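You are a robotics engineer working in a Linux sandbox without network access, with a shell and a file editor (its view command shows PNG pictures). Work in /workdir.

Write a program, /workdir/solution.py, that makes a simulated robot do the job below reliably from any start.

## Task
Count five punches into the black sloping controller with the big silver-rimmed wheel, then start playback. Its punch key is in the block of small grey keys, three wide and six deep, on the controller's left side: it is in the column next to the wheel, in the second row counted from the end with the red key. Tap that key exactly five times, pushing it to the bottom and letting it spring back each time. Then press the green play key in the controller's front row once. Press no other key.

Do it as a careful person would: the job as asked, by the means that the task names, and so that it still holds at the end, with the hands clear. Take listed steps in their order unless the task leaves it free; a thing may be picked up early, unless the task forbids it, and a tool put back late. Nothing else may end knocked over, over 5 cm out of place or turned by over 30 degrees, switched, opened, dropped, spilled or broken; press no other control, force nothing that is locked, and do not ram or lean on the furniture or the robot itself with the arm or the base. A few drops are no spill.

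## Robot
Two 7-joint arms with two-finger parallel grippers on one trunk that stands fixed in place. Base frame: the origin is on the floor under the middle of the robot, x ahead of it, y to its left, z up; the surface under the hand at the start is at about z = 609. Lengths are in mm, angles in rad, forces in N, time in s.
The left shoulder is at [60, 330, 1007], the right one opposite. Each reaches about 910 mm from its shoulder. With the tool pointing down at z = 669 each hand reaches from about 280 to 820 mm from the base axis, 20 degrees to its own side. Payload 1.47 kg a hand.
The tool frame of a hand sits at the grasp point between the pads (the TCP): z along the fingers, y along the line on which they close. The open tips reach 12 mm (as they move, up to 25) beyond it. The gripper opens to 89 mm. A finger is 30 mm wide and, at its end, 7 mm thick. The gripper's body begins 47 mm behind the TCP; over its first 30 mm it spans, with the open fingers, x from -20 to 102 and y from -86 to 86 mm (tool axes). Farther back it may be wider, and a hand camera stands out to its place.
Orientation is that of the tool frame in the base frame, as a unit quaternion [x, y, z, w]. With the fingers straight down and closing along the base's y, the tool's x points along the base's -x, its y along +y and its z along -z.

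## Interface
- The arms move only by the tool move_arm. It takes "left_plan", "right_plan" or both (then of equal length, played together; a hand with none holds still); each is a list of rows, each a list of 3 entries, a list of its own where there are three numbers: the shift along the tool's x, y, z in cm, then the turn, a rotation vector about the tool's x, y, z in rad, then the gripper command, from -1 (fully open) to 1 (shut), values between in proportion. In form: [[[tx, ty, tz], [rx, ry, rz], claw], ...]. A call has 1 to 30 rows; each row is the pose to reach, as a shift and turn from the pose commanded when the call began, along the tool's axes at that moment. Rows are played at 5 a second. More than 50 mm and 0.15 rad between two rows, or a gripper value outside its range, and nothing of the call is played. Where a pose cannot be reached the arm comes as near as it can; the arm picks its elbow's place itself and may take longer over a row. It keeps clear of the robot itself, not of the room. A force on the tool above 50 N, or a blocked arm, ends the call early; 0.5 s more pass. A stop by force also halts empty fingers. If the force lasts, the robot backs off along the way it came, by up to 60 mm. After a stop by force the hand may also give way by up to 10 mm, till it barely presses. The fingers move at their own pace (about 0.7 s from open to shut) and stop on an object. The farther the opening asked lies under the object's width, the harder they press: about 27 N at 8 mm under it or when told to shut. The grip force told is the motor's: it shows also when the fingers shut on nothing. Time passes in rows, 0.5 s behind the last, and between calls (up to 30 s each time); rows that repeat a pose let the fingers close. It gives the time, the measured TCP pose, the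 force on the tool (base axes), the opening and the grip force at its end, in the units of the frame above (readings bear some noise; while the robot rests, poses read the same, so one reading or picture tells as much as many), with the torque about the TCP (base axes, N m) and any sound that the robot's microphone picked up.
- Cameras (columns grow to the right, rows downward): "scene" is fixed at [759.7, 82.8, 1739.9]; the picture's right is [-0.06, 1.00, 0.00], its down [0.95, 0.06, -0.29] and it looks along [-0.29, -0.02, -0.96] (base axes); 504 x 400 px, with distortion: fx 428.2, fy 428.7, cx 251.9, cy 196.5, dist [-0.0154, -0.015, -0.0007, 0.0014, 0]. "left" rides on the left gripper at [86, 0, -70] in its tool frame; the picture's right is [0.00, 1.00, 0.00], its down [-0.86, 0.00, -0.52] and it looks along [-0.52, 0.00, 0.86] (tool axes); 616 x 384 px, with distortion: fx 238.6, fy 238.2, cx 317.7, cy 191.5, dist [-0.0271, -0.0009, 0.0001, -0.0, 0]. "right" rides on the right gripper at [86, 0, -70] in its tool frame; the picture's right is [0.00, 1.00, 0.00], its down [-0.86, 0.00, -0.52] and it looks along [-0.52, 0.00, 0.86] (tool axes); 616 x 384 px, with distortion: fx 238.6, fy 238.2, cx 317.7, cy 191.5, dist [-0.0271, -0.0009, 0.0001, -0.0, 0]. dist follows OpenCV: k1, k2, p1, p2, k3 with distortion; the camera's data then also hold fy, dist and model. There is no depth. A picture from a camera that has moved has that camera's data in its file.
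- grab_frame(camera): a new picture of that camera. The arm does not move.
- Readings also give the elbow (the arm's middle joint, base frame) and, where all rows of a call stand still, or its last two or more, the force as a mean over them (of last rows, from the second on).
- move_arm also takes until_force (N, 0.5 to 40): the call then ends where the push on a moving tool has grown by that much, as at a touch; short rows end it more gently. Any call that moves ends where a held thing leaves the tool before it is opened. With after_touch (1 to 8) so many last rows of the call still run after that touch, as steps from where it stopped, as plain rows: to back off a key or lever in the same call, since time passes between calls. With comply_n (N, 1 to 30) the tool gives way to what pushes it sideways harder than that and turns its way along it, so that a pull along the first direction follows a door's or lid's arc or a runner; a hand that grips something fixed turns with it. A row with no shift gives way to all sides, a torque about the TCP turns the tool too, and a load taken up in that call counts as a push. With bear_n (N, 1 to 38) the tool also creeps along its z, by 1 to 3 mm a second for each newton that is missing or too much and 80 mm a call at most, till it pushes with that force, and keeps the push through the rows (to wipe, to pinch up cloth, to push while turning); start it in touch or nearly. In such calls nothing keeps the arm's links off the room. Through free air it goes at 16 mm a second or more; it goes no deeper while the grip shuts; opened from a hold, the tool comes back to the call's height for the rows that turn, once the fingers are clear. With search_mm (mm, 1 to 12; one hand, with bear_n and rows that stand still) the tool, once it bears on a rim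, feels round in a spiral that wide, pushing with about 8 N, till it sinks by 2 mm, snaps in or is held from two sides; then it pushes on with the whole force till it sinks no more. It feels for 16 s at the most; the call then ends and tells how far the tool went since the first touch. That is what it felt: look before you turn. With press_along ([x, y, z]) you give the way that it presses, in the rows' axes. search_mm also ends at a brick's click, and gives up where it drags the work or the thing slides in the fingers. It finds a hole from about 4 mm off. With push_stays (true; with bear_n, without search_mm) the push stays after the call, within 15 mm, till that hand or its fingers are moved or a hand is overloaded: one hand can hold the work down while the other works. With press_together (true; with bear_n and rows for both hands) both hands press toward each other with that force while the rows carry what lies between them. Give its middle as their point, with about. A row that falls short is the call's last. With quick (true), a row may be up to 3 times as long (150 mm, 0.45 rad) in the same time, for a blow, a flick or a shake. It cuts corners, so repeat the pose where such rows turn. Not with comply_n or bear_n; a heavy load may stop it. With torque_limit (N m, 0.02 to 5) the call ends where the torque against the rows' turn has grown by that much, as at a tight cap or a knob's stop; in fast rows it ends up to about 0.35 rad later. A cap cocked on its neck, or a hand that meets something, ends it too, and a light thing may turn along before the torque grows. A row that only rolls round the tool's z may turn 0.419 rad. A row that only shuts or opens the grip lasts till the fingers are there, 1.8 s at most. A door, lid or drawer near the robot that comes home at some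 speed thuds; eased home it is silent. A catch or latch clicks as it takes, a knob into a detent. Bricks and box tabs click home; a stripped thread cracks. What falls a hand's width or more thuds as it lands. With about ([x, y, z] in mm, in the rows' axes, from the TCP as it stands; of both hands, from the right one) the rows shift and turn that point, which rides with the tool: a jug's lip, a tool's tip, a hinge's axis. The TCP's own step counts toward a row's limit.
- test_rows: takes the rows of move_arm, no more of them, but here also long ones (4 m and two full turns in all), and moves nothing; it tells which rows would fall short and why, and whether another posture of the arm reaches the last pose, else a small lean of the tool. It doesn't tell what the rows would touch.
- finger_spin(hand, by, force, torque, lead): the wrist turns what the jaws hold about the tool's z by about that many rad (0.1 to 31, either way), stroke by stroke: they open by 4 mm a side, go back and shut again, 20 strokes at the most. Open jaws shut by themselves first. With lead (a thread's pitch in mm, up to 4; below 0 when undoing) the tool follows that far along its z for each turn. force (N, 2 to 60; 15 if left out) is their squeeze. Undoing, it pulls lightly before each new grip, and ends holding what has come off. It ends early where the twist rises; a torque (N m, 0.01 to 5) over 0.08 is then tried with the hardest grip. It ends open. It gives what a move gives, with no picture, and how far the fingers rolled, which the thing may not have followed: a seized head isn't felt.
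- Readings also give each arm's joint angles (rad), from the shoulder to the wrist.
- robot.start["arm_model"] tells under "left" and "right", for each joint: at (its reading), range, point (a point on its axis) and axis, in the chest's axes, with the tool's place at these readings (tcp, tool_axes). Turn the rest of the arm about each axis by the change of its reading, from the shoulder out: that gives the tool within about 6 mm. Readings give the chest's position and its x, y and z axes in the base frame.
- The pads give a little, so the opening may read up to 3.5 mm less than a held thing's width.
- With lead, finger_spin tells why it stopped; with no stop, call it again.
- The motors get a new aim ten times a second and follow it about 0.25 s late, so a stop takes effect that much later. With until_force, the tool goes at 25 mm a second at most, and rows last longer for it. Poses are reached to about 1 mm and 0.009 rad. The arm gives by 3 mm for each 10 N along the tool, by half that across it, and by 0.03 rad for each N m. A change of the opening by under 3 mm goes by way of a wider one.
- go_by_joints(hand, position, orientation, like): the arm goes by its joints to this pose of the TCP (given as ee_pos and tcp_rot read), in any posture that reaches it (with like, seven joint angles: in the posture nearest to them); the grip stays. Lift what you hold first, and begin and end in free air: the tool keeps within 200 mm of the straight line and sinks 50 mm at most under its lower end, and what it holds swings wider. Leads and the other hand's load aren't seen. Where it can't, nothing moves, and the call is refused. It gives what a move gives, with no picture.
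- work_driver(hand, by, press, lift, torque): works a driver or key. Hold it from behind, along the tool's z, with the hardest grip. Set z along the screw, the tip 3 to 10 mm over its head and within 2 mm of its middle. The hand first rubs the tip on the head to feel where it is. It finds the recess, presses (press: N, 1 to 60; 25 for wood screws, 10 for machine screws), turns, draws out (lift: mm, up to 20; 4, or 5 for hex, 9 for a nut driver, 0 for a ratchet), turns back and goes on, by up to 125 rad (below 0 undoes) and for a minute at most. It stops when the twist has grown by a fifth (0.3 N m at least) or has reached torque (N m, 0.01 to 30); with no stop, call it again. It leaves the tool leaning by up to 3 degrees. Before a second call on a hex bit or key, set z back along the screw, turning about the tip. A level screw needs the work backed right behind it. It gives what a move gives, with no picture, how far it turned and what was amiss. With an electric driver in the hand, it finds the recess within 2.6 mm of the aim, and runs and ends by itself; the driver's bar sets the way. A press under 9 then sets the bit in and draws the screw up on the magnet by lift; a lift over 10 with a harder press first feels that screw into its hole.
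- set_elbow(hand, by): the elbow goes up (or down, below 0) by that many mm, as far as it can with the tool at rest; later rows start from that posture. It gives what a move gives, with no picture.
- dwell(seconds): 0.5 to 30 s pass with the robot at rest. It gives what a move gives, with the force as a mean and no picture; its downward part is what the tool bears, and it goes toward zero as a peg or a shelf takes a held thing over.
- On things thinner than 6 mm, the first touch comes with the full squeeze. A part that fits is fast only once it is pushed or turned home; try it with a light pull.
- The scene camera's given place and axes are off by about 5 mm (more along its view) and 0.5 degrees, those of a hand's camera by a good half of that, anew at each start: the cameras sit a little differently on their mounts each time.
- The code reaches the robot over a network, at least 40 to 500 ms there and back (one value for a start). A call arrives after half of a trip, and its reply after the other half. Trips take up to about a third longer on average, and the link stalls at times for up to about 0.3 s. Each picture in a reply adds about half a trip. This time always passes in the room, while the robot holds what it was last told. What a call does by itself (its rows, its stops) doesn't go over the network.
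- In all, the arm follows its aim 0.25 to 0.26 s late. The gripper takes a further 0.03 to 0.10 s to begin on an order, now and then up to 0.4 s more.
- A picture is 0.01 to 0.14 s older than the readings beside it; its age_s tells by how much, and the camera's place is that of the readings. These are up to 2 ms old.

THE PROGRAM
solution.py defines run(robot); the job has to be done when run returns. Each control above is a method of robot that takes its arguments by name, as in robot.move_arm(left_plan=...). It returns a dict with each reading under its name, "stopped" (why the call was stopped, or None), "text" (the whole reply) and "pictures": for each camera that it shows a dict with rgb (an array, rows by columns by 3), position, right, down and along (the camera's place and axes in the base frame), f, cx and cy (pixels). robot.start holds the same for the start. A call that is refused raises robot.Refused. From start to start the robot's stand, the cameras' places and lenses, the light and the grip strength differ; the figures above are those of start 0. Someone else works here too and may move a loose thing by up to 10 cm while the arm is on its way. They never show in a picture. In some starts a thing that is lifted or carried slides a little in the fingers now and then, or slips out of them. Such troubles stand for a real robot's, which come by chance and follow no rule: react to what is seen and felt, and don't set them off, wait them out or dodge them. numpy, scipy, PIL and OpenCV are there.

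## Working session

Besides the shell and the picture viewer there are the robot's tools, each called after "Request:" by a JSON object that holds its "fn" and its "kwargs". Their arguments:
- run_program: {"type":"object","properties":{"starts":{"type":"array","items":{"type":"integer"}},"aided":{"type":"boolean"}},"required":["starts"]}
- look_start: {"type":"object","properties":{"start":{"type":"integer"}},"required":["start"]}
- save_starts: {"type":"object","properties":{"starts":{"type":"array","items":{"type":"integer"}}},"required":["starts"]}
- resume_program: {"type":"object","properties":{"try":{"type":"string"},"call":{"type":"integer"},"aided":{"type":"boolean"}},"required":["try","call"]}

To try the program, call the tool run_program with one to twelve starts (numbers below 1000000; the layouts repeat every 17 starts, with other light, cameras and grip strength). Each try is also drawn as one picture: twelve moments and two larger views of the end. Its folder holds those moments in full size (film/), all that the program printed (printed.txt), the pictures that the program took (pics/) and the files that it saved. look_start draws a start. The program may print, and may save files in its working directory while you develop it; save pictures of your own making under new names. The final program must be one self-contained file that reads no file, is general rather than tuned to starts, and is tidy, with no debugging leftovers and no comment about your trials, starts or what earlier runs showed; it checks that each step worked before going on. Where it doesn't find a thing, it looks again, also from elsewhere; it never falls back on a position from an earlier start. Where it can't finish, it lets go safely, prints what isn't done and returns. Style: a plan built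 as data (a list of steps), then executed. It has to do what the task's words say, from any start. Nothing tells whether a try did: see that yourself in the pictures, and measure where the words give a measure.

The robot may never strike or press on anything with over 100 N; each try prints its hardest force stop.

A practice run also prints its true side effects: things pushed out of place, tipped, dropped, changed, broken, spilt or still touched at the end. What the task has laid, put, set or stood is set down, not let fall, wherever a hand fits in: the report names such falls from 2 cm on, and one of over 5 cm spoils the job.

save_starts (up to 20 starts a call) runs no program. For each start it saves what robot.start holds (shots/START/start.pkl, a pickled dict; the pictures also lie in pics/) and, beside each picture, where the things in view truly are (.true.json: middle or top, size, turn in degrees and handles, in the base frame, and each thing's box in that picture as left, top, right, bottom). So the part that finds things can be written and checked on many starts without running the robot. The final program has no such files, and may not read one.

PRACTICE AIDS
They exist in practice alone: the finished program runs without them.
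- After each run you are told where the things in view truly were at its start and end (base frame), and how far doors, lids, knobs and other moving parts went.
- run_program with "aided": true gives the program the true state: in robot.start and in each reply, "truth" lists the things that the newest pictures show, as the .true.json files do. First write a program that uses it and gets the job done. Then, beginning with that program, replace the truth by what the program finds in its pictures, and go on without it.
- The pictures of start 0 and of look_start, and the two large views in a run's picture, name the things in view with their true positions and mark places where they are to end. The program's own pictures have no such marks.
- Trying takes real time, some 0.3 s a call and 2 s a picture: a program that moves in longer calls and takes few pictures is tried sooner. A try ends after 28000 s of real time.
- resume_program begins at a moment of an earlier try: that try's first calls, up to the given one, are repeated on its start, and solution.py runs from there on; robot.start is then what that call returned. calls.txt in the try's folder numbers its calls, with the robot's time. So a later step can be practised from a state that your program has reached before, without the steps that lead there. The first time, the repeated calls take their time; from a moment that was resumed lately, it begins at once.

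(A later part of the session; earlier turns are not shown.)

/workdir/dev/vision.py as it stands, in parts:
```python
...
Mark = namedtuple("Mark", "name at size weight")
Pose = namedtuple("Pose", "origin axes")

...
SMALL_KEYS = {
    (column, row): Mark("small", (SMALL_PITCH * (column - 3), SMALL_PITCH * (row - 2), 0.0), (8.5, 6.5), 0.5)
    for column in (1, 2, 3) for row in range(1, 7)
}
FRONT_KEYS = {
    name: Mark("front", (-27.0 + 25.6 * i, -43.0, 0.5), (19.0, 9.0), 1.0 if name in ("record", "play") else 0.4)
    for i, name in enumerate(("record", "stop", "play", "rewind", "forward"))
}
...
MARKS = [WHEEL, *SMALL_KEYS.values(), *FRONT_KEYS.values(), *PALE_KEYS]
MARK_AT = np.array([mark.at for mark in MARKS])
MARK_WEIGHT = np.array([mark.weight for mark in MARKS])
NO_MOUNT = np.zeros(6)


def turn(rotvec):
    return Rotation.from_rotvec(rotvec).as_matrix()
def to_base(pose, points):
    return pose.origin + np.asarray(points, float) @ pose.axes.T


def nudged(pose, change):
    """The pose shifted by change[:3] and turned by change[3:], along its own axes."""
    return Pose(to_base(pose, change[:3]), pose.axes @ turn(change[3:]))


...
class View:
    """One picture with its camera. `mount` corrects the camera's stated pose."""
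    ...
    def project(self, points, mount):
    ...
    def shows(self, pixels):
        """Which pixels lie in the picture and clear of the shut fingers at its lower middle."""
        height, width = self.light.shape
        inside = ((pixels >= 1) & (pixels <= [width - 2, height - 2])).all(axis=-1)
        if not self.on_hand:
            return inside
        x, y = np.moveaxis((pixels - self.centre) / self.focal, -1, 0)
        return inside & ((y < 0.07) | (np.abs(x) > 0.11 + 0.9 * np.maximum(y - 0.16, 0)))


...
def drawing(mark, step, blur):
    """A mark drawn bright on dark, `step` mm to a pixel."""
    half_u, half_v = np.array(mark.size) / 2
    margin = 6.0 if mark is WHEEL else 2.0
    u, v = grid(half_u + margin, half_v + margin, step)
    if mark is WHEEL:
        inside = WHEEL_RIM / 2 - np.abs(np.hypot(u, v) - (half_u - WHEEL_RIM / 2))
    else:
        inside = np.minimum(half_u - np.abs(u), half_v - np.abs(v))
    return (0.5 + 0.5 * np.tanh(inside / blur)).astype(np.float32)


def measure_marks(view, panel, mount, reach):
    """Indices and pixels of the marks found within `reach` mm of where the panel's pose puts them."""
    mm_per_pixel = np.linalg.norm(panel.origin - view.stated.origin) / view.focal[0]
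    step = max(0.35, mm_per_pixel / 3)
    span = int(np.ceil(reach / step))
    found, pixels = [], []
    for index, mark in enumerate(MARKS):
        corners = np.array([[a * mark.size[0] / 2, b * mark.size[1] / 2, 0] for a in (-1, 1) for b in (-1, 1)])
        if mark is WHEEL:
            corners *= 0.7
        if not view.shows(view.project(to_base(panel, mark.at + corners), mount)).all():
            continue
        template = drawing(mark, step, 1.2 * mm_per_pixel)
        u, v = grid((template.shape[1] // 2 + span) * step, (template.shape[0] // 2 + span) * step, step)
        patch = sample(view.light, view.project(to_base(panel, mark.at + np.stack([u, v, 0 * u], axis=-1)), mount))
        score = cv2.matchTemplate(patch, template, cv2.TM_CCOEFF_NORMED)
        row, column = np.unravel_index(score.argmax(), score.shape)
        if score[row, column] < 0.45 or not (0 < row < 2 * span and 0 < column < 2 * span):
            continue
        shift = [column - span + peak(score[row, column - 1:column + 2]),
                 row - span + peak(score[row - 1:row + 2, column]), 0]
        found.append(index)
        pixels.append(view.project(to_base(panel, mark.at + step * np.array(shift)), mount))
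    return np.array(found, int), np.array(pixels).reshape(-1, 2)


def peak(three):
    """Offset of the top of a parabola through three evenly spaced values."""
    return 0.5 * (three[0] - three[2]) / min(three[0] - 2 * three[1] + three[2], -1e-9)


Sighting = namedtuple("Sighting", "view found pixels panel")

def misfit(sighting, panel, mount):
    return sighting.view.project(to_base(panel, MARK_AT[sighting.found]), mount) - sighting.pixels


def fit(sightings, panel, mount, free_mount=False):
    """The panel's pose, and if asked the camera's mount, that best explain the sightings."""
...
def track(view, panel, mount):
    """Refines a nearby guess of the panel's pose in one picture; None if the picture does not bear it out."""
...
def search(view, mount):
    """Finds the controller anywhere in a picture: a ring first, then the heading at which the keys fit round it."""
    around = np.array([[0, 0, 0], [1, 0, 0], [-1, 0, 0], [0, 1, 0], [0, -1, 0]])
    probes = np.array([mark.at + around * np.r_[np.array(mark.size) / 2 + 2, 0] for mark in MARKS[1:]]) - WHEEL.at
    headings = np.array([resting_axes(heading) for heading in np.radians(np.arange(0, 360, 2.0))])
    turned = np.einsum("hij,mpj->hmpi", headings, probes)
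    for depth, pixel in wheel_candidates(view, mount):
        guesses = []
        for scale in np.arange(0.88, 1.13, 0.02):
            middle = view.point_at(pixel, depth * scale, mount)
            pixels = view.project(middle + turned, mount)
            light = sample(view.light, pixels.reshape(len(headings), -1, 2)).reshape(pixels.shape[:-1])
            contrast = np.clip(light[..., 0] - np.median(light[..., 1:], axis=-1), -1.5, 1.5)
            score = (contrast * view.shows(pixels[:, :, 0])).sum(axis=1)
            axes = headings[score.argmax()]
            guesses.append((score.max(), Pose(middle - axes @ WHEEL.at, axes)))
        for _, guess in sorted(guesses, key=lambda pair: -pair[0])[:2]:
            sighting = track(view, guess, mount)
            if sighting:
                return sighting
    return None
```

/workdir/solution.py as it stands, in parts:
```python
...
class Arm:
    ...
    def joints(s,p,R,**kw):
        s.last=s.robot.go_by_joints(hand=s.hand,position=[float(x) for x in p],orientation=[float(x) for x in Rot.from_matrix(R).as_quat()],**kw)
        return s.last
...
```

```bash
cd /workdir; cat > dev/test2.py <<'EOF'
import sys,time; sys.path.insert(0,'dev')
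import pickle,json
import vision
from vision import *
from common import truth
np.set_printoptions(precision=2,suppress=True,linewidth=200)
names={'punch key':(3,2),'controller shift key':(3,1),'replace key':(2,1),'drop key':(1,1),'nudge key':(2,2),'trim key':(1,2),'touch key':(3,3),'write key':(2,3),'read key':(1,3),'solo key':(3,4),'controller mute key':(2,4),'arm key':(1,4)}
allS=[]
for s in range(6):
    log=pickle.load(open(f'runs/006_start{s}/log.pkl','rb'))
    S=[]
    for r,g in log:
        v=View(g['pictures']['right'],True)
        x=(track(v,S[-1].panel,NO_MOUNT) if S else None) or search(v,NO_MOUNT)
        if x is None: print('miss'); continue
        S.append(x)
    panel,mount=fit(S[:6],S[-1].panel,NO_MOUNT,True)
    S=[track(x.view,panel,mount) for x in S]
    panel,mount=fit(S[:6],panel,mount,True)
    T={}
    for r,g in log:
        for t in g['truth']: T[t['name']]=t
    e=np.mean([(np.array(T[k]['centre'])-to_base(panel,SMALL_KEYS[c].at))@panel.axes for k,c in names.items() if k in T],0)
    ef=np.mean([(np.array(T[k+' key']['centre'])-to_base(panel,m.at))@panel.axes for k,m in FRONT_KEYS.items() if k+' key' in T],0)
    print(s,[len(x.found) for x in S],'rms',np.array([np.sqrt(np.mean(misfit(x,panel,mount)**2)) for x in S]),'\n  mount',mount[:3],np.degrees(mount[3:]),'truth-est',e,ef,'n',panel.axes[:,2], 'hover',(S[6].panel.origin-panel.origin)@panel.axes,(S[7].panel.origin-panel.origin)@panel.axes)
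    allS.append((S,panel,mount))
# layout refinement
AT0=MARK_AT.copy(); small=np.array([m.name=='small' for m in MARKS])
def layout(p):
    A=AT0.copy()
    A[0]+=p[0:3]
    for k,m in enumerate(MARKS):
        if m.name=='front': i=k-19; A[k]+=p[3:6]+[p[6]*(i-2),0,0]
        if m.name=='pale': j=k-24; A[k]+=p[7:10]+[p[10]*(j//2-2),p[11]*(j%2),0]
    return A
def res(x):
    A=layout(x[:12]); out=[]
    for i,(S,panel,mount) in enumerate(allS):
        y=x[12+12*i:24+12*i]; P=nudged(panel,y[:6])
        for s in S: out.append(((s.view.project(to_base(P,A[s.found]),mount+y[6:])-s.pixels)*np.maximum(MARK_WEIGHT[s.found,None],.7)).ravel())
    return np.concatenate(out)
r=least_squares(res,np.zeros(12+12*len(allS)),loss='soft_l1',f_scale=.4,x_scale='jac')
print('layout',r.x[:12]); A=layout(r.x[:12]); print(A[0],A[19:24],A[24:26],A[-2:])
E={k:[] for k in range(len(MARKS))}
for i,(S,panel,mount) in enumerate(allS):
    y=r.x[12+12*i:24+12*i]; P=nudged(panel,y[:6])
    for s in S:
        for k,d in zip(s.found,s.view.project(to_base(P,A[s.found]),mount+y[6:])-s.pixels): E[k].append(d)
for k in E: print(k,MARKS[k].name,len(E[k]),np.mean(E[k],0),np.std(E[k],0),end=' | ' if k%3<2 else '\n')
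EOF
python3 dev/test2.py
```

```text
missTraceback (most recent call last):
  File "/workdir/dev/test2.py", line 25, in <module>
    print(s,[len(x.found) for x in S],'rms',np.array([np.sqrt(np.mean(misfit(x,panel,mount)**2)) for x in S]),'\n  mount',mount[:3],np.degrees(mount[3:]),'truth-est',e,ef,'n',panel.axes[:,2], 'hover',(S[6].panel.origin-panel.origin)@panel.axes,(S[7].panel.origin-panel.origin)@panel.axes)
                                                                                                                                                                                                                                                     ~^^^
IndexError: list index out of range
```

```bash
cd /workdir; cat > dev/dbg.py <<'EOF'
import sys; sys.path.insert(0,'dev')
import pickle
from vision import *
np.set_printoptions(precision=2,suppress=True,linewidth=200)
log=pickle.load(open(f'runs/006_start0/log.pkl','rb'))
p=None; ims=[]
for r,g in log:
    v=View(g['pictures']['right'],True)
    x=(track(v,p,NO_MOUNT) if p else None) or search(v,NO_MOUNT)
    if x: p=x.panel
    f,px=measure_marks(v,p,NO_MOUNT,5.5)
    print(x is not None,f,p.origin)
    im=np.clip((v.rgb[:,:,::-1]/255.)**0.6*255,0,255).astype(np.uint8).copy()
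    yy,xx=np.mgrid[:384,:616]; m=v.shows(np.stack([xx,yy],-1).astype(float)); im[~m,0]+=40
    for q in px: cv2.circle(im,tuple(q.round().astype(int)),1,(0,0,255),-1)
    ims.append(im[:320,120:520])
cv2.imwrite('pics/z.png',np.vstack([np.hstack(ims[:4]),np.hstack(ims[4:])]))
EOF
python3 dev/dbg.py
```

```text
True [ 0  1  2  3  4  5  6  7  8  9 10 11 12 13 14 15 16 17 18 19 20 21 22 23 24 25 26 27 28 29 30 31 32 33] [808.93  28.35 867.25]
True [ 0  1  2  3  4  5  6  7  8  9 10 11 12 13 14 15 16 17 18 19 20 21 24 25 26 27 28 29 30 31 32 33] [807.56  27.04 867.49]
True [ 0  1  2  3  4  5  6  7  8  9 10 11 12 13 14 15 16 17 18 19 22 23 24 25 26 27 28 29 30 31 32 33] [807.28  27.45 866.25]
True [ 0  1  2  3  4  5  6  7  8  9 10 11 12 13 14 15 16 17 18 21 22 23 24 25 26 27 28 29 30 31 32 33] [810.24  27.78 867.55]
True [ 0  1  2  3  4  5  6  7  8  9 10 11 12 13 14 15 16 17 18 19 20 21 22 23 24 25 26 27 28 29 30 31 32 33] [810.03  28.16 868.37]
True [ 0  1  2  3  4  5  6  7  8  9 10 11 12 13 14 15 16 17 18 19 22 23 24 25 26 27 28 29 30 31 32 33] [808.77  27.67 867.52]
False [ 3  4  5  6 10 11 12 17 18 24 25 26 27 28 29 30 31 32 33] [808.77  27.67 867.52]
True [ 0  1  2  3  4  5  6  7  8  9 10 11 12 13 14 15 16 17 18 19 23 24 25 26 27 28 29 30 31 32 33] [808.36  27.67 868.27]
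```

View /workdir/pics/z.png

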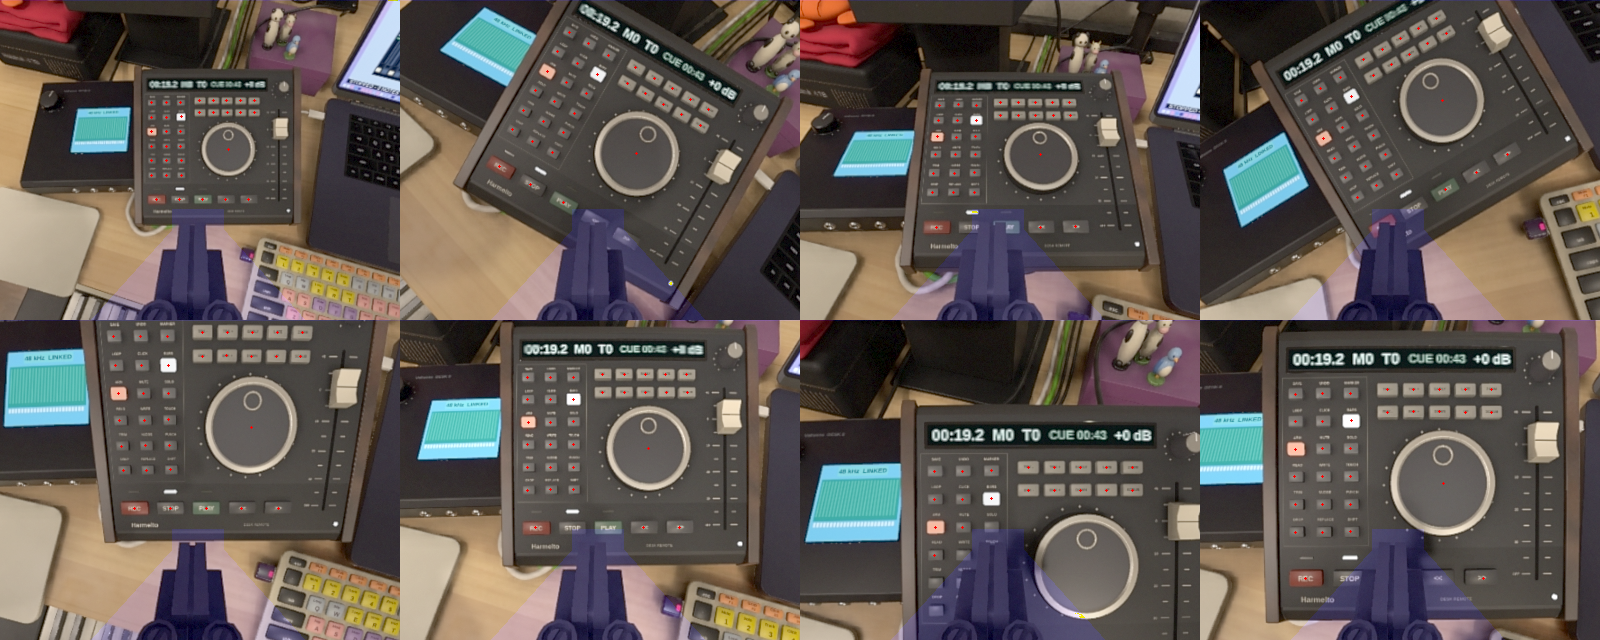

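```bash
cd /workdir; python3 - <<'EOF'
s=open('dev/vision.py').read()
s=s.replace("""        return inside & ((y < 0.07) | (np.abs(x) > 0.11 + 0.9 * np.maximum(y - 0.16, 0)))""",
"""        return inside & (np.abs(x) > np.interp(y, *FINGER_OUTLINE, left=-1))""")
s=s.replace("""NO_MOUNT = np.zeros(6)
""","""NO_MOUNT = np.zeros(6)
# Half width of the shut fingers in a hand camera's picture against the distance below its centre, in focal lengths.
FINGER_OUTLINE = ((0.08, 0.19, 0.21, 0.40, 0.44, 0.80), (0.09, 0.09, 0.18, 0.20, 0.28, 0.55))
""")
s=s.replace("corners *= 0.7","corners *= 0.6")
open('dev/vision.py','w').write(s)
EOF
python3 dev/test2.py
```

```text
0 [34, 32, 32, 32, 34, 32, 21, 30] rms [0.26 0.47 0.31 0.35 0.56 0.35 1.01 0.74] 
  mount [ 1.57 -1.03  6.54] [-0.17  0.26  0.2 ] truth-est [ 0.95  1.18 -0.56] [ 1.38  1.45 -1.53] n [-0.32 -0.08  0.94] hover [-0.58 -0.43  0.46] [-0.31  0.05  0.63]
1 [34, 32, 32, 32, 34, 32, 21, 30] rms [0.25 0.62 0.31 0.38 0.48 1.31 1.35 0.6 ] 
  mount [-0.17 -2.71  5.38] [-0.15 -0.14  0.41] truth-est [-0.46  0.16 -0.19] [-0.09  0.39 -1.31] n [-0.31 -0.08  0.95] hover [-1.03 -0.23  0.57] [ 0.35  0.15 -0.04]
2 [34, 32, 32, 32, 34, 34, 23, 30] rms [0.2  0.44 0.27 0.31 0.42 0.32 1.2  0.83] 
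  mount [ 1.05  1.67 -0.13] [ 0.09  0.24 -0.04] truth-est [ 0.32 -0.75 -0.26] [ 0.52 -0.77 -1.16] n [-0.32 -0.08  0.94] hover [-0.06 -0.99 -0.74] [-0.08 -0.54 -0.25]
3 [34, 31, 32, 32, 34, 32, 22, 30] rms [0.25 0.46 0.32 0.31 0.47 0.3  1.05 0.88] 
  mount [-3.44 -0.03 -2.12] [0.08 0.87 0.3 ] truth-est [1.03 1.16 0.17] [ 1.6   1.44 -1.01] n [-0.32 -0.08  0.94] hover [-0.82 -0.1   0.01] [-0.68 -0.09  0.07]
4 [34, 32, 32, 32, 34, 32, 24, 30] rms [0.22 0.45 0.26 0.33 0.51 0.43 0.9  0.63] 
  mount [-0.17 -2.59 -5.85] [-0.34  0.2   0.52] truth-est [-0.41 -0.32 -0.63] [-0.23 -0.24 -1.46] n [-0.32 -0.08  0.94] hover [-0.54 -0.4   0.33] [-0.42  0.14  0.25]
5 [34, 31, 32, 32, 34, 34, 22, 30] rms [0.23 0.41 0.26 0.31 0.43 0.47 0.51 1.06] 
  mount [-0.55 -0.23  0.24] [-0.17 -0.06 -0.23] truth-est [ 0.38 -0.64 -0.34] [ 0.31 -0.71 -1.11] n [-0.32 -0.09  0.94] hover [ 0.26 -0.04  0.22] [-0.22 -0.7  -0.31]
layout [-0.72 -0.68  0.03 -0.05  0.19 -0.82 -0.16  0.49 -0.44  0.1  -0.03  0.03]
[51.28 10.82  9.03] [[-26.73 -42.81  -0.32]
 [ -1.29 -42.81  -0.32]
 [ 24.15 -42.81  -0.32]
 [ 49.58 -42.81  -0.32]
 [ 75.02 -42.81  -0.32]] [[21.05 53.06  0.1 ]
 [21.05 66.09  0.1 ]] [[80.93 53.06  0.1 ]
 [80.93 66.09  0.1 ]]
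0 wheel 48 [-0.03 -0.  ] [0.42 0.24] | 1 small 44 [-0.11  0.01] [0.43 0.28] | 2 small 48 [0.07 0.02] [0.48 0.28]
3 small 48 [ 0.09 -0.02] [0.51 0.27] | 4 small 48 [-0.41  0.08] [0.43 0.28] | 5 small 48 [ 0.15 -0.04] [0.51 0.27]
6 small 48 [0.21 0.01] [0.44 0.33] | 7 small 42 [0.01 0.07] [0.39 0.26] | 8 small 42 [-0.03  0.03] [0.46 0.28]
9 small 43 [-0.06 -0.03] [0.46 0.24] | 10 small 48 [ 0.09 -0.03] [0.47 0.27] | 11 small 48 [ 0.02 -0.06] [0.45 0.3 ]
12 small 48 [ 0.06 -0.08] [0.41 0.29] | 13 small 42 [-0.09  0.12] [0.37 0.28] | 14 small 42 [-0.02  0.05] [0.42 0.26]
15 small 42 [-0.06 -0.02] [0.41 0.24] | 16 small 46 [-0.1  -0.03] [0.37 0.27] | 17 small 48 [-0.29  0.16] [0.39 0.27]
18 small 48 [-0.02 -0.16] [0.4  0.28] | 19 front 36 [-0.05  0.1 ] [0.37 0.25] | 20 front 20 [0.23 0.14] [0.56 0.45]
21 front 24 [-0.13  0.11] [0.24 0.26] | 22 front 30 [ 0.02 -0.24] [0.42 0.23] | 23 front 30 [-0.04 -0.21] [0.54 0.23]
24 pale 48 [-0.02 -0.09] [0.4  0.27] | 25 pale 48 [-0.01 -0.02] [0.4  0.32] | 26 pale 48 [-0.06 -0.02] [0.4  0.26]
27 pale 48 [-0.08 -0.03] [0.39 0.32] | 28 pale 48 [-0.05  0.01] [0.42 0.26] | 29 pale 48 [-0.07 -0.01] [0.42 0.31]
30 pale 48 [-0.01 -0.01] [0.41 0.27] | 31 pale 48 [-0.03 -0.  ] [0.4  0.29] | 32 pale 48 [-0.04 -0.05] [0.41 0.26]
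33 pale 48 [-0.08 -0.01] [0.41 0.28] | 
```

```bash
cd /workdir; cat > dev/main.py <<'EOF'
"""Counts five punches into the sloping desk controller, then starts its playback.

The controller is recognised by its wheel and the keys round it. One hand, shut and leaning, taps
with the lower edge of its fingertips. The hand's camera is first calibrated against the controller,
every tap is lined up in a new picture, ended by force and confirmed by the key's click.
"""
from collections import namedtuple

import cv2
import numpy as np
from scipy.optimize import least_squares
from scipy.spatial.transform import Rotation

Pose = namedtuple("Pose", "origin axes")
Mark = namedtuple("Mark", "kind at size weight")
Sighting = namedtuple("Sighting", "view found pixels panel")
Step = namedtuple("Step", "what action arguments")

# The controller's face in mm, along the panel's axes: u to the right, v up the slope, n out of the face.
# Small keys go by (column from the left, row from the red key's end); the origin is on top of key (3, 2).
SLOPE = np.radians(20.0)
WHEEL = Mark("wheel", (51.3, 10.8, 9.0), (59.0, 59.0), 2.0)
WHEEL_RIM = 4.2
SMALL_KEYS = {(column, row): Mark("small", (16.0 * (column - 3), 16.0 * (row - 2), 0.0), (8.5, 6.5), 0.5)
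              for column in range(1, 4) for row in range(1, 7)}
FRONT_KEYS = {name: Mark("front", (-26.8 + 25.5 * i, -42.8, 0.0), (19.0, 9.0), weight)
              for i, (name, weight) in enumerate(
                  [("record", 1.0), ("stop", 0.4), ("play", 1.0), ("rewind", 0.4), ("forward", 0.4)])}
PALE_KEYS = [Mark("pale", (21.0 + 15.0 * i, v, 0.0), (12.0, 7.5), 1.0) for i in range(5) for v in (53.0, 66.0)]
MARKS = [WHEEL, *SMALL_KEYS.values(), *FRONT_KEYS.values(), *PALE_KEYS]
MARK_AT = np.array([mark.at for mark in MARKS])
MARK_WEIGHT = np.array([mark.weight for mark in MARKS])
PLAY_LAMP = (24.2, -31.5, -2.5)

# Where the fingertips' edge comes down. On the punch key it keeps toward the side with no neighbour.
PUNCH_SPOT = np.add(SMALL_KEYS[3, 2].at, (1.0, 0.0, 0.0))
PLAY_SPOT = np.array(FRONT_KEYS["play"].at)
PUNCHES = 5

# The hand.
SHUT, OPEN = 1.0, -1.0
TIP = np.array([-13.5, 0.0, 25.0])  # the lower edge of the shut fingertips, in the tool frame
LEAN = 30.0  # degrees from the panel's normal, so that this edge alone touches
NO_MOUNT = np.zeros(6)
MOUNT_SPREAD = np.array([3.0, 3.0, 5.0, 0.008, 0.008, 0.008])
# Half width of the shut fingers in their camera's picture against the distance below its centre, in focal lengths.
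FINGER_OUTLINE = ((0.08, 0.19, 0.21, 0.40, 0.44, 0.80), (0.09, 0.09, 0.18, 0.20, 0.28, 0.55))

# Places of the tip on the panel's axes, with the hand's lean and roll in degrees.
OVERVIEW = ((15.0, -70.0, 130.0), LEAN, 0.0)
CALIBRATION_VIEWS = [((15.0, -65.0, 50.0), 25.0, 40.0), ((15.0, -65.0, 50.0), 25.0, -40.0),
                     ((15.0, -70.0, 60.0), 5.0, 0.0), ((15.0, -65.0, 45.0), 38.0, 0.0)]
# Places of the tip in the base frame (y toward the hand's own side) from which to look over the desk.
LOOKOUTS = [(560.0, 80.0, 1100.0), (540.0, 280.0, 1100.0), (540.0, -80.0, 1100.0)]
ASIDE = 320.0

# Tapping, in mm and N.
TRAVEL_HEIGHT = 35.0
HOVER = 7.0
AIM_TOLERANCE = np.array([1.5, 1.0, 2.5])
TAP_STEP = 0.6
TAP_DEPTH = 8.5
TAP_FORCE = 3.5
BUMP_FORCE = 8.0


class Failure(Exception):
    """A step cannot be done."""


# ---------------------------------------------------------------------------------------------- geometry

def turn(rotvec):
    return Rotation.from_rotvec(rotvec).as_matrix()


def to_base(pose, points):
    return pose.origin + np.asarray(points, float) @ pose.axes.T


def to_local(pose, points):
    return (points - pose.origin) @ pose.axes


def nudged(pose, change):
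    """The pose shifted by change[:3] and turned by change[3:], along its own axes."""
    return Pose(to_base(pose, change[:3]), pose.axes @ turn(change[3:]))


def resting_axes(heading):
    """The panel's axes when the controller stands level and its slope rises toward this heading."""
    return turn([0, 0, heading - np.pi / 2]) @ turn([SLOPE, 0, 0])


def stance(panel, tip, lean=LEAN, roll=0.0):
    """The tool's pose with its tip at this place on the panel's axes, pointing up the slope, camera on top."""
    upright = np.array([[0.0, 1.0, 0.0], [1.0, 0.0, 0.0], [0.0, 0.0, -1.0]])
    axes = panel.axes @ turn([np.radians(lean), 0, 0]) @ upright @ turn([0, 0, np.radians(roll)])
    return Pose(to_base(panel, tip) - axes @ TIP, axes)


# ------------------------------------------------------------------------------------------------ seeing

class View:
    """One picture and its camera. A `mount` is a correction to the camera's stated pose."""

    def __init__(self, picture, fingers_shut=False):
        self.rgb = np.asarray(picture["rgb"], np.float32)
        self.light = np.sqrt(self.rgb.max(axis=2))
        self.stated = Pose(np.array(picture["position"], float),
                           np.column_stack([picture["right"], picture["down"], picture["along"]]))
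        self.focal = np.array([picture["f"], picture.get("fy", picture["f"])])
        self.centre = np.array([picture["cx"], picture["cy"]])
        self.dist = np.array(picture.get("dist", np.zeros(5)), float)
        self.fingers_shut = fingers_shut

    def project(self, points, mount):
        local = to_local(nudged(self.stated, mount), points)
        depth = np.maximum(local[..., 2], 1.0)
        x, y = np.clip(local[..., 0] / depth, -2, 2), np.clip(local[..., 1] / depth, -2, 2)
        k1, k2, p1, p2, k3 = self.dist
        r2 = x * x + y * y
        radial = 1 + r2 * (k1 + r2 * (k2 + r2 * k3))
        bent = np.stack([x * radial + 2 * p1 * x * y + p2 * (r2 + 2 * x * x),
                         y * radial + 2 * p2 * x * y + p1 * (r2 + 2 * y * y)], axis=-1)
        return bent * self.focal + self.centre

    def point_at(self, pixel, depth, mount):
        matrix = np.array([[self.focal[0], 0, self.centre[0]], [0, self.focal[1], self.centre[1]], [0, 0, 1]])
        x, y = cv2.undistortPoints(np.array([[pixel]], float), matrix, self.dist).ravel()
        return to_base(nudged(self.stated, mount), depth * np.array([x, y, 1.0]))

    def shows(self, pixels):
        """Which of these pixels lie in the picture and clear of the shut fingers."""
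        height, width = self.light.shape
        inside = ((pixels >= 1) & (pixels <= [width - 2, height - 2])).all(axis=-1)
        if not self.fingers_shut:
            return inside
        x, y = np.moveaxis((pixels - self.centre) / self.focal, -1, 0)
        return inside & (np.abs(x) > np.interp(y, *FINGER_OUTLINE, left=-1))


def sample(image, pixels):
    pixels = pixels.astype(np.float32)
    return cv2.remap(image, pixels[..., 0], pixels[..., 1], cv2.INTER_LINEAR, borderMode=cv2.BORDER_REPLICATE)


def grid(half_u, half_v, step):
    """Points `step` apart that fill a rectangle about the origin of the panel's plane."""
    columns, rows = round(half_u / step), round(half_v / step)
    u, v = np.meshgrid(np.arange(-columns, columns + 1) * step, np.arange(-rows, rows + 1) * step)
    return np.stack([u, v, np.zeros_like(u)], axis=-1)


def drawing(mark, step, blur):
    """A mark drawn bright on dark, `step` mm to a pixel."""
    half = np.array(mark.size) / 2
    points = grid(*(half + (6.0 if mark is WHEEL else 2.0)), step)[..., :2]
    if mark is WHEEL:
        inside = WHEEL_RIM / 2 - np.abs(np.linalg.norm(points, axis=-1) - half[0] + WHEEL_RIM / 2)
    else:
        inside = (half - np.abs(points)).min(axis=-1)
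    return np.tanh(inside / blur).astype(np.float32)


def peak(three):
    """Offset of the top of a parabola through three evenly spaced values."""
    return 0.5 * (three[0] - three[2]) / min(three[0] - 2 * three[1] + three[2], -1e-9)


def in_sight(view, panel, mount):
    """Indices of the marks that the picture should show."""
    corners = np.array([[-0.5, -0.5, 0], [-0.5, 0.5, 0], [0.5, -0.5, 0], [0.5, 0.5, 0]])
    outlines = np.array([mark.at + corners * (*mark.size, 0) * (0.6 if mark is WHEEL else 1) for mark in MARKS])
    return np.flatnonzero(view.shows(view.project(to_base(panel, outlines), mount)).all(axis=1))


def measure_marks(view, panel, mount, reach):
    """The marks that are found within `reach` mm of where the panel's pose puts them."""
    mm_per_pixel = np.linalg.norm(panel.origin - view.stated.origin) / view.focal[0]
    step = max(0.35, mm_per_pixel / 3)
    span = int(np.ceil(reach / step))
    found, pixels = [], []
    for index in in_sight(view, panel, mount):
        template = drawing(MARKS[index], step, 1.2 * mm_per_pixel)
        points = MARK_AT[index] + grid(*(np.array(template.shape[::-1]) // 2 + span) * step, step)
        patch = sample(view.light, view.project(to_base(panel, points), mount))
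        score = cv2.matchTemplate(patch, template, cv2.TM_CCOEFF_NORMED)
        row, column = np.unravel_index(score.argmax(), score.shape)
        if score[row, column] > 0.45 and 0 < row < 2 * span and 0 < column < 2 * span:
            shift = np.array([column - span + peak(score[row, column - 1:column + 2]),
                              row - span + peak(score[row - 1:row + 2, column]), 0])
            found.append(index)
            pixels.append(view.project(to_base(panel, MARK_AT[index] + step * shift), mount))
    return Sighting(view, np.array(found, int), np.reshape(pixels, (-1, 2)), panel)


def misfit(sighting, panel, mount):
    return sighting.view.project(to_base(panel, MARK_AT[sighting.found]), mount) - sighting.pixels


def fit(sightings, panel, mount, free_mount=False):
    """The panel's pose, and if it is free the camera's mount, that explain the sightings best."""
    def unpack(x):
        return nudged(panel, x[:6]), x[6:] if free_mount else mount

    def residuals(x):
        pose, correction = unpack(x)
        seen = [(misfit(s, pose, correction) * MARK_WEIGHT[s.found, None]).ravel() for s in sightings]
        standing_level = 10 * (pose.axes[2] - resting_axes(0)[2])
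        return np.concatenate([*seen, standing_level, 0.3 * correction / MOUNT_SPREAD])

    first = np.r_[np.zeros(6), mount] if free_mount else np.zeros(6)
    return unpack(least_squares(residuals, first, loss="soft_l1", f_scale=0.4, x_scale="jac", max_nfev=60).x)


def track(view, panel, mount):
    """Refines a close guess of the panel's pose in one picture; None if the picture does not bear it out."""
    for reach in (5.5, 3.5, 2.5):
        sighting = measure_marks(view, panel, mount, reach)
        if len(sighting.found) < 12:
            return None
        panel, _ = fit([sighting], panel, mount)
    agree = np.linalg.norm(misfit(sighting, panel, mount), axis=1) < 1.5
    found = sighting.found[agree]
    if MARKS.index(WHEEL) not in found or len(found) < max(14, 0.65 * len(in_sight(view, panel, mount))):
        return None
    return Sighting(view, found, sighting.pixels[agree], panel)


def wheel_candidates(view):
    """Depth and pixel of the few rings that look most like the wheel's rim."""
    step = 2.8
    template = drawing(WHEEL, step, step)
    rings = []
    for zoom in np.geomspace(0.14, 1.6, 52):
        image = cv2.resize(view.light, None, fx=zoom, fy=zoom,
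                           interpolation=cv2.INTER_AREA if zoom < 1 else cv2.INTER_LINEAR)
        score = cv2.matchTemplate(image, template, cv2.TM_CCOEFF_NORMED)
        tops = (score > 0.35) & (score == cv2.dilate(score, np.ones((9, 9), np.uint8)))
        for row, column in zip(*np.nonzero(tops)):
            pixel = (np.array([column, row]) + len(template) / 2) / zoom - 0.5
            rings.append((score[row, column], zoom * step * view.focal[0], pixel))
    kept = []
    for _, depth, pixel in sorted(rings, key=lambda ring: -ring[0]):
        if len(kept) < 5 and all(np.linalg.norm(pixel - other) > 6 for _, other in kept):
            kept.append((depth, pixel))
    return kept


def search(view, mount):
    """Finds the controller anywhere in a picture: a ring first, then the heading at which the keys fit round it."""
    cross = np.array([[0, 0, 0], [1, 0, 0], [-1, 0, 0], [0, 1, 0], [0, -1, 0]])
    probes = np.array([mark.at + cross * (mark.size[0] / 2 + 2, mark.size[1] / 2 + 2, 0)
                       for mark in MARKS if mark is not WHEEL]) - WHEEL.at
    headings = np.array([resting_axes(heading) for heading in np.radians(np.arange(0, 360, 2))])
    turned = np.einsum("hij,mpj->hmpi", headings, probes)
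    for depth, pixel in wheel_candidates(view):
        guesses = []
        for scale in np.arange(0.88, 1.13, 0.02):
            middle = view.point_at(pixel, depth * scale, mount)
            pixels = view.project(middle + turned, mount)
            light = sample(view.light, pixels.reshape(len(headings), -1, 2)).reshape(pixels.shape[:-1])
            contrast = np.clip(light[..., 0] - np.median(light[..., 1:], axis=-1), -1.5, 1.5)
            score = (contrast * view.shows(pixels[:, :, 0])).sum(axis=1)
            axes = headings[score.argmax()]
            guesses.append((score.max(), Pose(middle - axes @ WHEEL.at, axes)))
        for _, guess in sorted(guesses, key=lambda pair: -pair[0])[:2]:
            sighting = track(view, guess, mount)
            if sighting:
                return sighting
    return None


def colour(sighting, at, half_size, mount):
    """Mean RGB of a rectangle on the panel."""
    points = to_base(sighting.panel, at + grid(*half_size, 0.5))
    return sample(sighting.view.rgb, sighting.view.project(points, mount)).mean(axis=(0, 1))


def keys_are_red_and_green(sighting, mount):
    """Whether the record key is red and the play key green, beside the pale keys' neutral grey."""
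    grey = np.mean([colour(sighting, key.at, (4, 2.5), mount) for key in PALE_KEYS], axis=0)
    record, play = (colour(sighting, FRONT_KEYS[name].at, (8, 3.5), mount) / grey for name in ("record", "play"))
    return record.argmax() == 0 and play.argmax() == 1


# ------------------------------------------------------------------------------------------------ moving

class Hand:
    def __init__(self, robot, side):
        self.robot = robot
        self.side = side
        self.outward = 1.0 if side == "left" else -1.0
        self.claw = OPEN
        self.mount = NO_MOUNT
        self.reading = robot.start

    @property
    def pose(self):
        return Pose(np.array(self.reading[f"{self.side}_ee_pos"], float),
                    Rotation.from_quat(self.reading[f"{self.side}_tcp_rot"]).as_matrix())

    @property
    def tip(self):
        return to_base(self.pose, TIP)

    def look(self):
        return View(self.robot.grab_frame(camera=self.side)["pictures"][self.side], self.claw == SHUT)

    def way_to(self, goal):
        """Shift and turn to a pose, along the tool's axes."""
        return to_local(self.pose, goal.origin), Rotation.from_matrix(self.pose.axes.T @ goal.axes).as_rotvec()

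    def row(self, shift, rotvec=(0.0, 0.0, 0.0)):
        return [(np.array(shift) / 10).tolist(), np.array(rotvec).tolist(), self.claw]

    def play(self, rows, **options):
        self.reading = self.robot.move_arm(**{f"{self.side}_plan": rows}, **options)
        return self.reading

    def reaches(self, goal):
        answer = self.robot.test_rows(**{f"{self.side}_plan": [self.row(*self.way_to(goal))]})
        return "every row is in reach" in answer["text"]

    def shut(self):
        self.claw = SHUT
        if self.play([self.row((0, 0, 0))] * 2)[f"{self.side}_width"] > 3:
            raise Failure("the fingers did not shut")

    def move(self, goal):
        """Goes straight to a pose and lets the arm settle there."""
        for _ in range(3):
            shift, rotvec = self.way_to(goal)
            needed = max(1, int(np.ceil(max(np.linalg.norm(shift) / 30, np.linalg.norm(rotvec) / 0.11))))
            rows = [self.row(shift * k / needed, rotvec * k / needed) for k in range(1, min(needed, 27) + 1)]
            stopped = self.play(rows + rows[-1:] * 3)["stopped"]
            if np.linalg.norm(self.reading[f"{self.side}_wrist_force"]) > BUMP_FORCE:
                raise Failure("the hand met something")
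            shift, rotvec = self.way_to(goal)
            if np.linalg.norm(shift) < 5 and np.linalg.norm(rotvec) < 0.05:
                return
            if stopped:
                break
        raise Failure(f"the {self.side} hand did not get there ({stopped or 'out of reach'})")

    def swing(self, goal):
        """Goes to a pose in free air that may need another posture of the arm."""
        if np.linalg.norm(self.way_to(goal)[1]) > 1.2:
            self.reading = self.robot.go_by_joints(hand=self.side, position=goal.origin.tolist(),
                                                   orientation=Rotation.from_matrix(goal.axes).as_quat().tolist())
            if self.reading["stopped"]:
                raise Failure(f"the {self.side} arm was stopped ({self.reading['stopped']})")
        self.move(goal)

    def push(self, outward, height):
        """Goes slowly down from `height` above a key till it pushes with TAP_FORCE, and backs off at once."""
        depths = np.arange(max(height - 3.5, TAP_STEP), height + TAP_DEPTH, TAP_STEP)
        back = depths[-1] - np.array([5.0, 11.0, 11.0])
        inward = -outward @ self.pose.axes
        rows = [self.row(depth * inward) for depth in (*depths, *back)]
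        return self.play(rows, until_force=TAP_FORCE, after_touch=len(back))


# ----------------------------------------------------------------------------------------------- the job

class Job:
    def __init__(self, robot):
        self.robot = robot
        self.hands = [Hand(robot, "left"), Hand(robot, "right")]
        self.hand = None
        self.panel = None

    def find_controller(self):
        for camera in ("scene", "left", "right"):
            sighting = search(View(self.robot.start["pictures"][camera]), NO_MOUNT)
            if sighting:
                self.panel = sighting.panel
                return
        self.take_hand(self.hands[0])
        self.look_around()

    def take_hand(self, hand):
        """Makes room for this hand and shuts its fingers."""
        other, = (each for each in self.hands if each is not hand)
        x, _, z = other.pose.origin
        other.move(Pose(np.array([x, other.outward * ASIDE, z]), other.pose.axes))
        hand.shut()
        self.hand = hand

    def choose_hand(self):
        """Takes the hand that reaches the keys; of two, the one that points less along its arm and so has a freer wrist."""
        if self.hand:
            return
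        pointing = self.panel.axes[:2, 1]

        def straightness(hand):
            arm = self.panel.origin[:2] - self.robot.start["arm_model"][hand.side]["point"][0][:2]
            return pointing @ arm / np.linalg.norm(arm)

        self.take_hand(min(self.hands, key=straightness))

    def look_around(self):
        """Looks for the controller with the scene camera and from several places above the desk."""
        for x, y, z in LOOKOUTS:
            self.hand.swing(stance(Pose(np.array([x, self.hand.outward * y, z]), resting_axes(0)), (0, 0, 0)))
            sighting = (search(self.hand.look(), self.hand.mount)
                        or search(View(self.robot.grab_frame(camera="scene")["pictures"]["scene"]), NO_MOUNT))
            if sighting:
                self.panel = sighting.panel
                return
        raise Failure("the controller was not found")

    def glance(self):
        """Takes the panel's pose from a new picture of the hand's camera; None if that does not show it."""
        view = self.hand.look()
        sighting = track(view, self.panel, self.hand.mount) or search(view, self.hand.mount)
        if sighting:
            self.panel = sighting.panel
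        return sighting

    def rise(self, height):
        """Lifts the tip straight off the panel to at least this height."""
        missing = height - to_local(self.panel, self.hand.tip)[2]
        if missing > 2:
            self.hand.move(Pose(self.hand.pose.origin + missing * self.panel.axes[:, 2], self.hand.pose.axes))

    def overview(self):
        """Brings the whole controller into the hand camera's view and returns that sighting."""
        for _ in range(4):
            expected = self.panel.origin
            self.rise(TRAVEL_HEIGHT)
            self.hand.swing(stance(self.panel, *OVERVIEW))
            sighting = self.glance()
            if not sighting:
                self.look_around()
            elif np.linalg.norm(self.panel.origin - expected) < 30:
                return sighting
        raise Failure("the controller did not stay in view")

    def calibrate(self):
        """Finds how the camera sits on the hand from views of the controller with the hand turned several ways."""
        for _ in range(3):
            sightings = [self.overview()]
            if not keys_are_red_and_green(sightings[0], self.hand.mount):
                continue
            for place in CALIBRATION_VIEWS:
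                self.hand.move(stance(self.panel, *place))
                sighting = self.glance()
                if not sighting or np.linalg.norm(sighting.panel.origin - sightings[0].panel.origin) > 20:
                    break
                sightings.append(sighting)
            else:
                panel, mount = fit(sightings, self.panel, self.hand.mount, free_mount=True)
                worst = max(np.median(np.linalg.norm(misfit(s, panel, mount), axis=1)) for s in sightings)
                if worst < 1.2 and (np.abs(mount) < 4 * MOUNT_SPREAD).all():
                    self.panel, self.hand.mount = panel, mount
                    return
        raise Failure("the views of the controller do not agree")

    def line_up(self, spot):
        """Ends with the tip just over the spot, as the newest picture shows; returns the tip's height."""
        hover = spot + (0, 0, HOVER)
        for _ in range(12):
            error = to_local(self.panel, self.hand.tip) - hover
            if np.linalg.norm(error[:2]) > 6:
                self.rise(TRAVEL_HEIGHT)
                self.hand.move(stance(self.panel, spot + (0, 0, TRAVEL_HEIGHT)))
            elif (np.abs(error) > AIM_TOLERANCE).any():
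                self.hand.move(stance(self.panel, hover))
            if not self.glance():
                self.overview()
                continue
            error = to_local(self.panel, self.hand.tip) - hover
            askew = np.linalg.norm(self.hand.way_to(stance(self.panel, hover))[1])
            if (np.abs(error) <= AIM_TOLERANCE).all() and askew < 0.06:
                return HOVER + error[2]
        raise Failure("the fingertips could not be lined up with the key")

    def tap(self, spot):
        """One stroke to the key's bottom and back. Only a stroke that made no click is tried again."""
        for attempt in range(3):
            if attempt:
                self.calibrate()
            height = self.line_up(spot)
            reply = self.hand.push(self.panel.axes[:, 2], height)
            self.rise(HOVER - 1)
            if "click" in reply["text"]:
                return
        raise Failure("the key did not click")

    def check_playback(self):
        sighting = self.overview()
        lamp = colour(sighting, PLAY_LAMP, (3, 0.5), self.hand.mount)
        key = colour(sighting, PLAY_SPOT, (8, 3.5), self.hand.mount)
        if lamp.max() < 1.3 * key.max():
            raise Failure("the play lamp is not lit")

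    def withdraw(self):
        if self.hand and self.panel:
            self.rise(OVERVIEW[0][2] - 10)


def build_plan():
    return [
        Step("find the controller", Job.find_controller, ()),
        Step("choose a hand", Job.choose_hand, ()),
        Step("calibrate its camera", Job.calibrate, ()),
        *(Step(f"tap the punch key ({count} of {PUNCHES})", Job.tap, (PUNCH_SPOT,)) for count in range(1, PUNCHES + 1)),
        Step("press the play key", Job.tap, (PLAY_SPOT,)),
        Step("draw back and check that it plays", Job.check_playback, ()),
    ]


def run(robot):
    job = Job(robot)
    plan = build_plan()
    for number, step in enumerate(plan):
        try:
            step.action(job, *step.arguments)
        except (Failure, robot.Refused) as trouble:
            print(f"Stopped: {trouble}. Not done: {'; '.join(rest.what for rest in plan[number:])}.")
            try:
                job.withdraw()
            except (Failure, robot.Refused) as more:
                print(f"The hand could not be drawn back: {more}.")
            return
    print(f"Done: {PUNCHES} punches counted and playback started.")
EOF
cat > dev/logwrap.py <<'EOF'


# ---- development logging
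import pickle
_run = run
_LOG = []
class _Spy:
    def __init__(s, r): s.__dict__['r'] = r; s.__dict__['start'] = r.start; s.__dict__['Refused'] = r.Refused
    def __getattr__(s, name):
        f = getattr(s.r, name)
        def call(**kw):
            out = f(**kw); _LOG.append((name, kw, out)); return out
        return call
def _note(cls, name, get):
    f = getattr(cls, name)
    def g(self, *a):
        out = f(self, *a); _LOG.append(('note:' + name, a, get(self, out))); return out
    setattr(cls, name, g)
_note(Job, 'calibrate', lambda j, o: (tuple(j.panel), j.hand.mount, j.hand.side))
_note(Job, 'line_up', lambda j, o: (tuple(j.panel), j.hand.tip, o))
def run(robot):
    try: _run(_Spy(robot))
    finally: pickle.dump(_LOG, open('log.pkl', 'wb'))
EOF
cat dev/main.py dev/logwrap.py > solution.py
cat > dev/report.py <<'EOF'
import sys,pickle,glob,numpy as np
from scipy.spatial.transform import Rotation
np.set_printoptions(precision=1,suppress=True,linewidth=220)
verbose='-v' in sys.argv
for d in sorted(sum([glob.glob(a) for a in sys.argv[1:] if a!='-v'],[])):
    log=pickle.load(open(d+'/log.pkl','rb')); side='left'
    print('==',d,open(d+'/printed.txt').read().strip()[-200:],'calls',sum(not l[0].startswith('note') for l in log),'pics',sum(l[0]=='grab_frame' for l in log))
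    for name,kw,out in log:
        if name=='note:calibrate':
            side=out[2]; print('  cal',side,out[0][0],out[1][:3],np.degrees(out[1][3:]))
        if name=='note:line_up':
            (o,A),tip,h=out; pre=(tip-o)@A
        if name in('move_arm','go_by_joints'):
            s=kw.get('hand') or [k for k in kw if k.endswith('_plan')][0][:-5]
            extra=[l for l in out['text'].split('\n') if not l.startswith(('left','right','chest','time'))]
            if 'until_force' in kw:
                R=Rotation.from_quat(out[s+'_tcp_rot']).as_matrix(); t=np.array(out[s+'_ee_pos'])+R@[-13.5,0,25]
                print('  tap',pre,'->',(t-o)@A,out['time_s'],repr(out['stopped'])[:110] if verbose else bool(out['stopped']),out.get('heard'),extra if verbose else '')
            elif verbose or extra or out['stopped']: print('  ',name,s,out['time_s'],out[s+'_joint angles'],out['stopped'],extra)
EOF
```

```text
(no output)
```

Request:
{"fn": "run_program", "kwargs": {"starts": [3], "aided": true}}

```text
start 3: the program ran to its end; ended at 109 s after 61 calls; force stops 0; side effects: none; picture: runs/007_start3/film.png
truly, at the start (base frame, mm): play key middle [781.0, -9.0, 847.0], slid to -0.0 (shut 0.0, open 2.0)
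truly, at the end (base frame, mm): punch key middle [813.0, 26.0, 861.0], slid to -0.0 (shut 0.0, open 2.0); play key middle [781.0, -9.0, 847.0], slid to -0.0 (shut 0.0, open 2.0); stop key middle [774.0, 16.0, 847.0], slid to -0.0 (shut 0.0, open 2.0); rewind key middle [788.0, -33.0, 847.0], slid to -0.0 (shut 0.0, open 2.0); record key middle [767.0, 40.0, 847.0], slid to -0.0 (shut 0.0, open 2.0); controller shift key middle [799.0, 21.0, 856.0], slid to -0.0 (shut 0.0, open 2.0); replace key middle [795.0, 37.0, 856.0], slid to -0.0 (shut 0.0, open 2.0); forward key middle [795.0, -58.0, 847.0], slid to -0.0 (shut 0.0, open 2.0); drop key middle [790.0, 52.0, 856.0], slid to -0.0 (shut 0.0, open 2.0); nudge key middle [809.0, 41.0, 861.0], slid to -0.0 (shut 0.0, open 2.0); jog wheel middle [836.0, -21.0, 870.0], turned to -0.0 degrees (shut 0.0, open 360.0); trim key middle [805.0, 56.0, 861.0], slid to -0.0 (shut 0.0, open 2.0); touch key middle [828.0, 30.0, 867.0], slid to -0.0 (shut 0.0, open 2.0); write key middle [824.0, 45.0, 867.0], slid to -0.0 (shut 0.0, open 2.0); read key middle [819.0, 61.0, 867.0], slid to -0.0 (shut 0.0, open 2.0); solo key middle [843.0, 34.0, 872.0], slid to -0.0 (shut 0.0, open 2.0)
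truly, parts that move: play key slides from 0 (shut) to 2 (open) mm: -0 at the start, -0 to -0 on the way, -0 at the end; stop key slides from 0 (shut) to 2 (open) mm: -0 at the start, -0 to -0 on the way, -0 at the end; rewind key slides from 0 (shut) to 2 (open) mm: -0 at the start, -0 to -0 on the way, -0 at the end; record key slides from 0 (shut) to 2 (open) mm: -0 at the start, -0 to -0 on the way, -0 at the end; forward key slides from 0 (shut) to 2 (open) mm: -0 at the start, -0 to -0 on the way, -0 at the end; jog wheel turns from 0 (shut) to 360 (open) degrees: -0 at the start, -0 to -0 on the way, -0 at the end; track fader slides from 0 (shut) to 96 (open) mm: 76.8 at the start, 76.8 to 76.8 on the way, 76.8 at the end; backtick key slides from 0 (shut) to 2 (open) mm: -0 at the start, -0 to -0 on the way, -0 at the end
Stopped: the fingertips could not be lined up with the key. Not done: tap the punch key (1 of 5); tap the punch key (2 of 5); tap the punch key (3 of 5); tap the punch key (4 of 5); tap the punch key (5 of 5); press the play key; draw back and check that it plays.
```

```bash
cd /workdir; python3 dev/report.py -v 'runs/007*'
```

```text
== runs/007_start3 done: tap the punch key (1 of 5); tap the punch key (2 of 5); tap the punch key (3 of 5); tap the punch key (4 of 5); tap the punch key (5 of 5); press the play key; draw back and check that it plays. calls 61 pics 29
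   move_arm right 3.0 [0.984, -0.745, -0.553, 2.046, -0.372, 1.749, -2.653] None []
   move_arm left 4.5 [1.197, -0.562, -0.471, 1.957, -0.246, 1.691, -2.381] None []
   go_by_joints left 8.9 [1.456, 1.054, -1.262, 1.456, 0.459, 0.625, 0.752] None []
   move_arm left 10.3 [1.461, 1.056, -1.264, 1.468, 0.459, 0.611, 0.756] None []
   move_arm left 13.8 [1.208, 1.061, -0.997, 1.314, 0.337, 0.595, 0.113] None []
   move_arm left 18.1 [1.304, 1.173, -1.196, 1.361, 0.679, 0.642, 1.299] None []
   move_arm left 21.2 [0.951, 1.096, -0.934, 0.901, 0.565, 1.084, 0.616] None []
   move_arm left 24.0 [1.403, 1.283, -1.237, 1.48, 0.52, 0.403, 0.843] None []
  cal left [813.   25.9 862.2] [ 0.8 -0.2 -1.9] [-0.1  0.1 -0.2]
   move_arm left 26.3 [1.1, 1.206, -1.1, 1.173, 0.51, 0.565, 0.709] None []
   move_arm left 29.8 [1.428, 1.051, -1.258, 1.431, 0.475, 0.648, 0.726] None []
   move_arm left 32.5 [1.093, 1.199, -1.094, 1.164, 0.511, 0.579, 0.705] None []
   move_arm left 36.3 [1.431, 1.04, -1.255, 1.445, 0.473, 0.635, 0.723] None []
   move_arm left 38.8 [1.089, 1.201, -1.093, 1.162, 0.504, 0.572, 0.703] None []
   move_arm left 42.3 [1.426, 1.042, -1.253, 1.431, 0.463, 0.649, 0.733] None []
   move_arm left 44.8 [1.086, 1.192, -1.08, 1.164, 0.504, 0.572, 0.7] None []
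   move_arm left 48.3 [1.429, 1.044, -1.257, 1.433, 0.464, 0.651, 0.731] None []
   move_arm left 50.9 [1.089, 1.197, -1.087, 1.166, 0.506, 0.572, 0.707] None []
   move_arm left 55.7 [1.424, 1.033, -1.248, 1.438, 0.468, 0.641, 0.721] None []
   move_arm left 58.4 [1.082, 1.192, -1.082, 1.159, 0.504, 0.578, 0.698] None []
   move_arm left 62.8 [1.422, 1.033, -1.244, 1.433, 0.459, 0.648, 0.728] None []
   move_arm left 65.5 [1.084, 1.189, -1.079, 1.164, 0.499, 0.574, 0.702] None []
   move_arm left 70.3 [1.422, 1.03, -1.244, 1.436, 0.459, 0.644, 0.726] None []
   move_arm left 73.1 [1.086, 1.189, -1.079, 1.166, 0.497, 0.574, 0.705] None []
   move_arm left 77.8 [1.426, 1.026, -1.244, 1.442, 0.454, 0.644, 0.728] None []
   move_arm left 80.8 [1.084, 1.192, -1.079, 1.164, 0.494, 0.567, 0.71] None []
   move_arm left 85.8 [1.426, 1.033, -1.248, 1.442, 0.469, 0.639, 0.721] None []
   move_arm left 88.5 [1.089, 1.194, -1.086, 1.169, 0.506, 0.567, 0.703] None []
   move_arm left 93.2 [1.426, 1.037, -1.25, 1.435, 0.457, 0.649, 0.735] None []
   move_arm left 96.0 [1.075, 1.192, -1.073, 1.152, 0.497, 0.579, 0.7] None []
   move_arm left 101.0 [1.424, 1.035, -1.25, 1.435, 0.468, 0.646, 0.724] None []
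   move_arm left 103.8 [1.087, 1.196, -1.087, 1.164, 0.503, 0.574, 0.703] None []
   move_arm left 108.6 [1.422, 1.04, -1.251, 1.424, 0.456, 0.658, 0.733] None []
```

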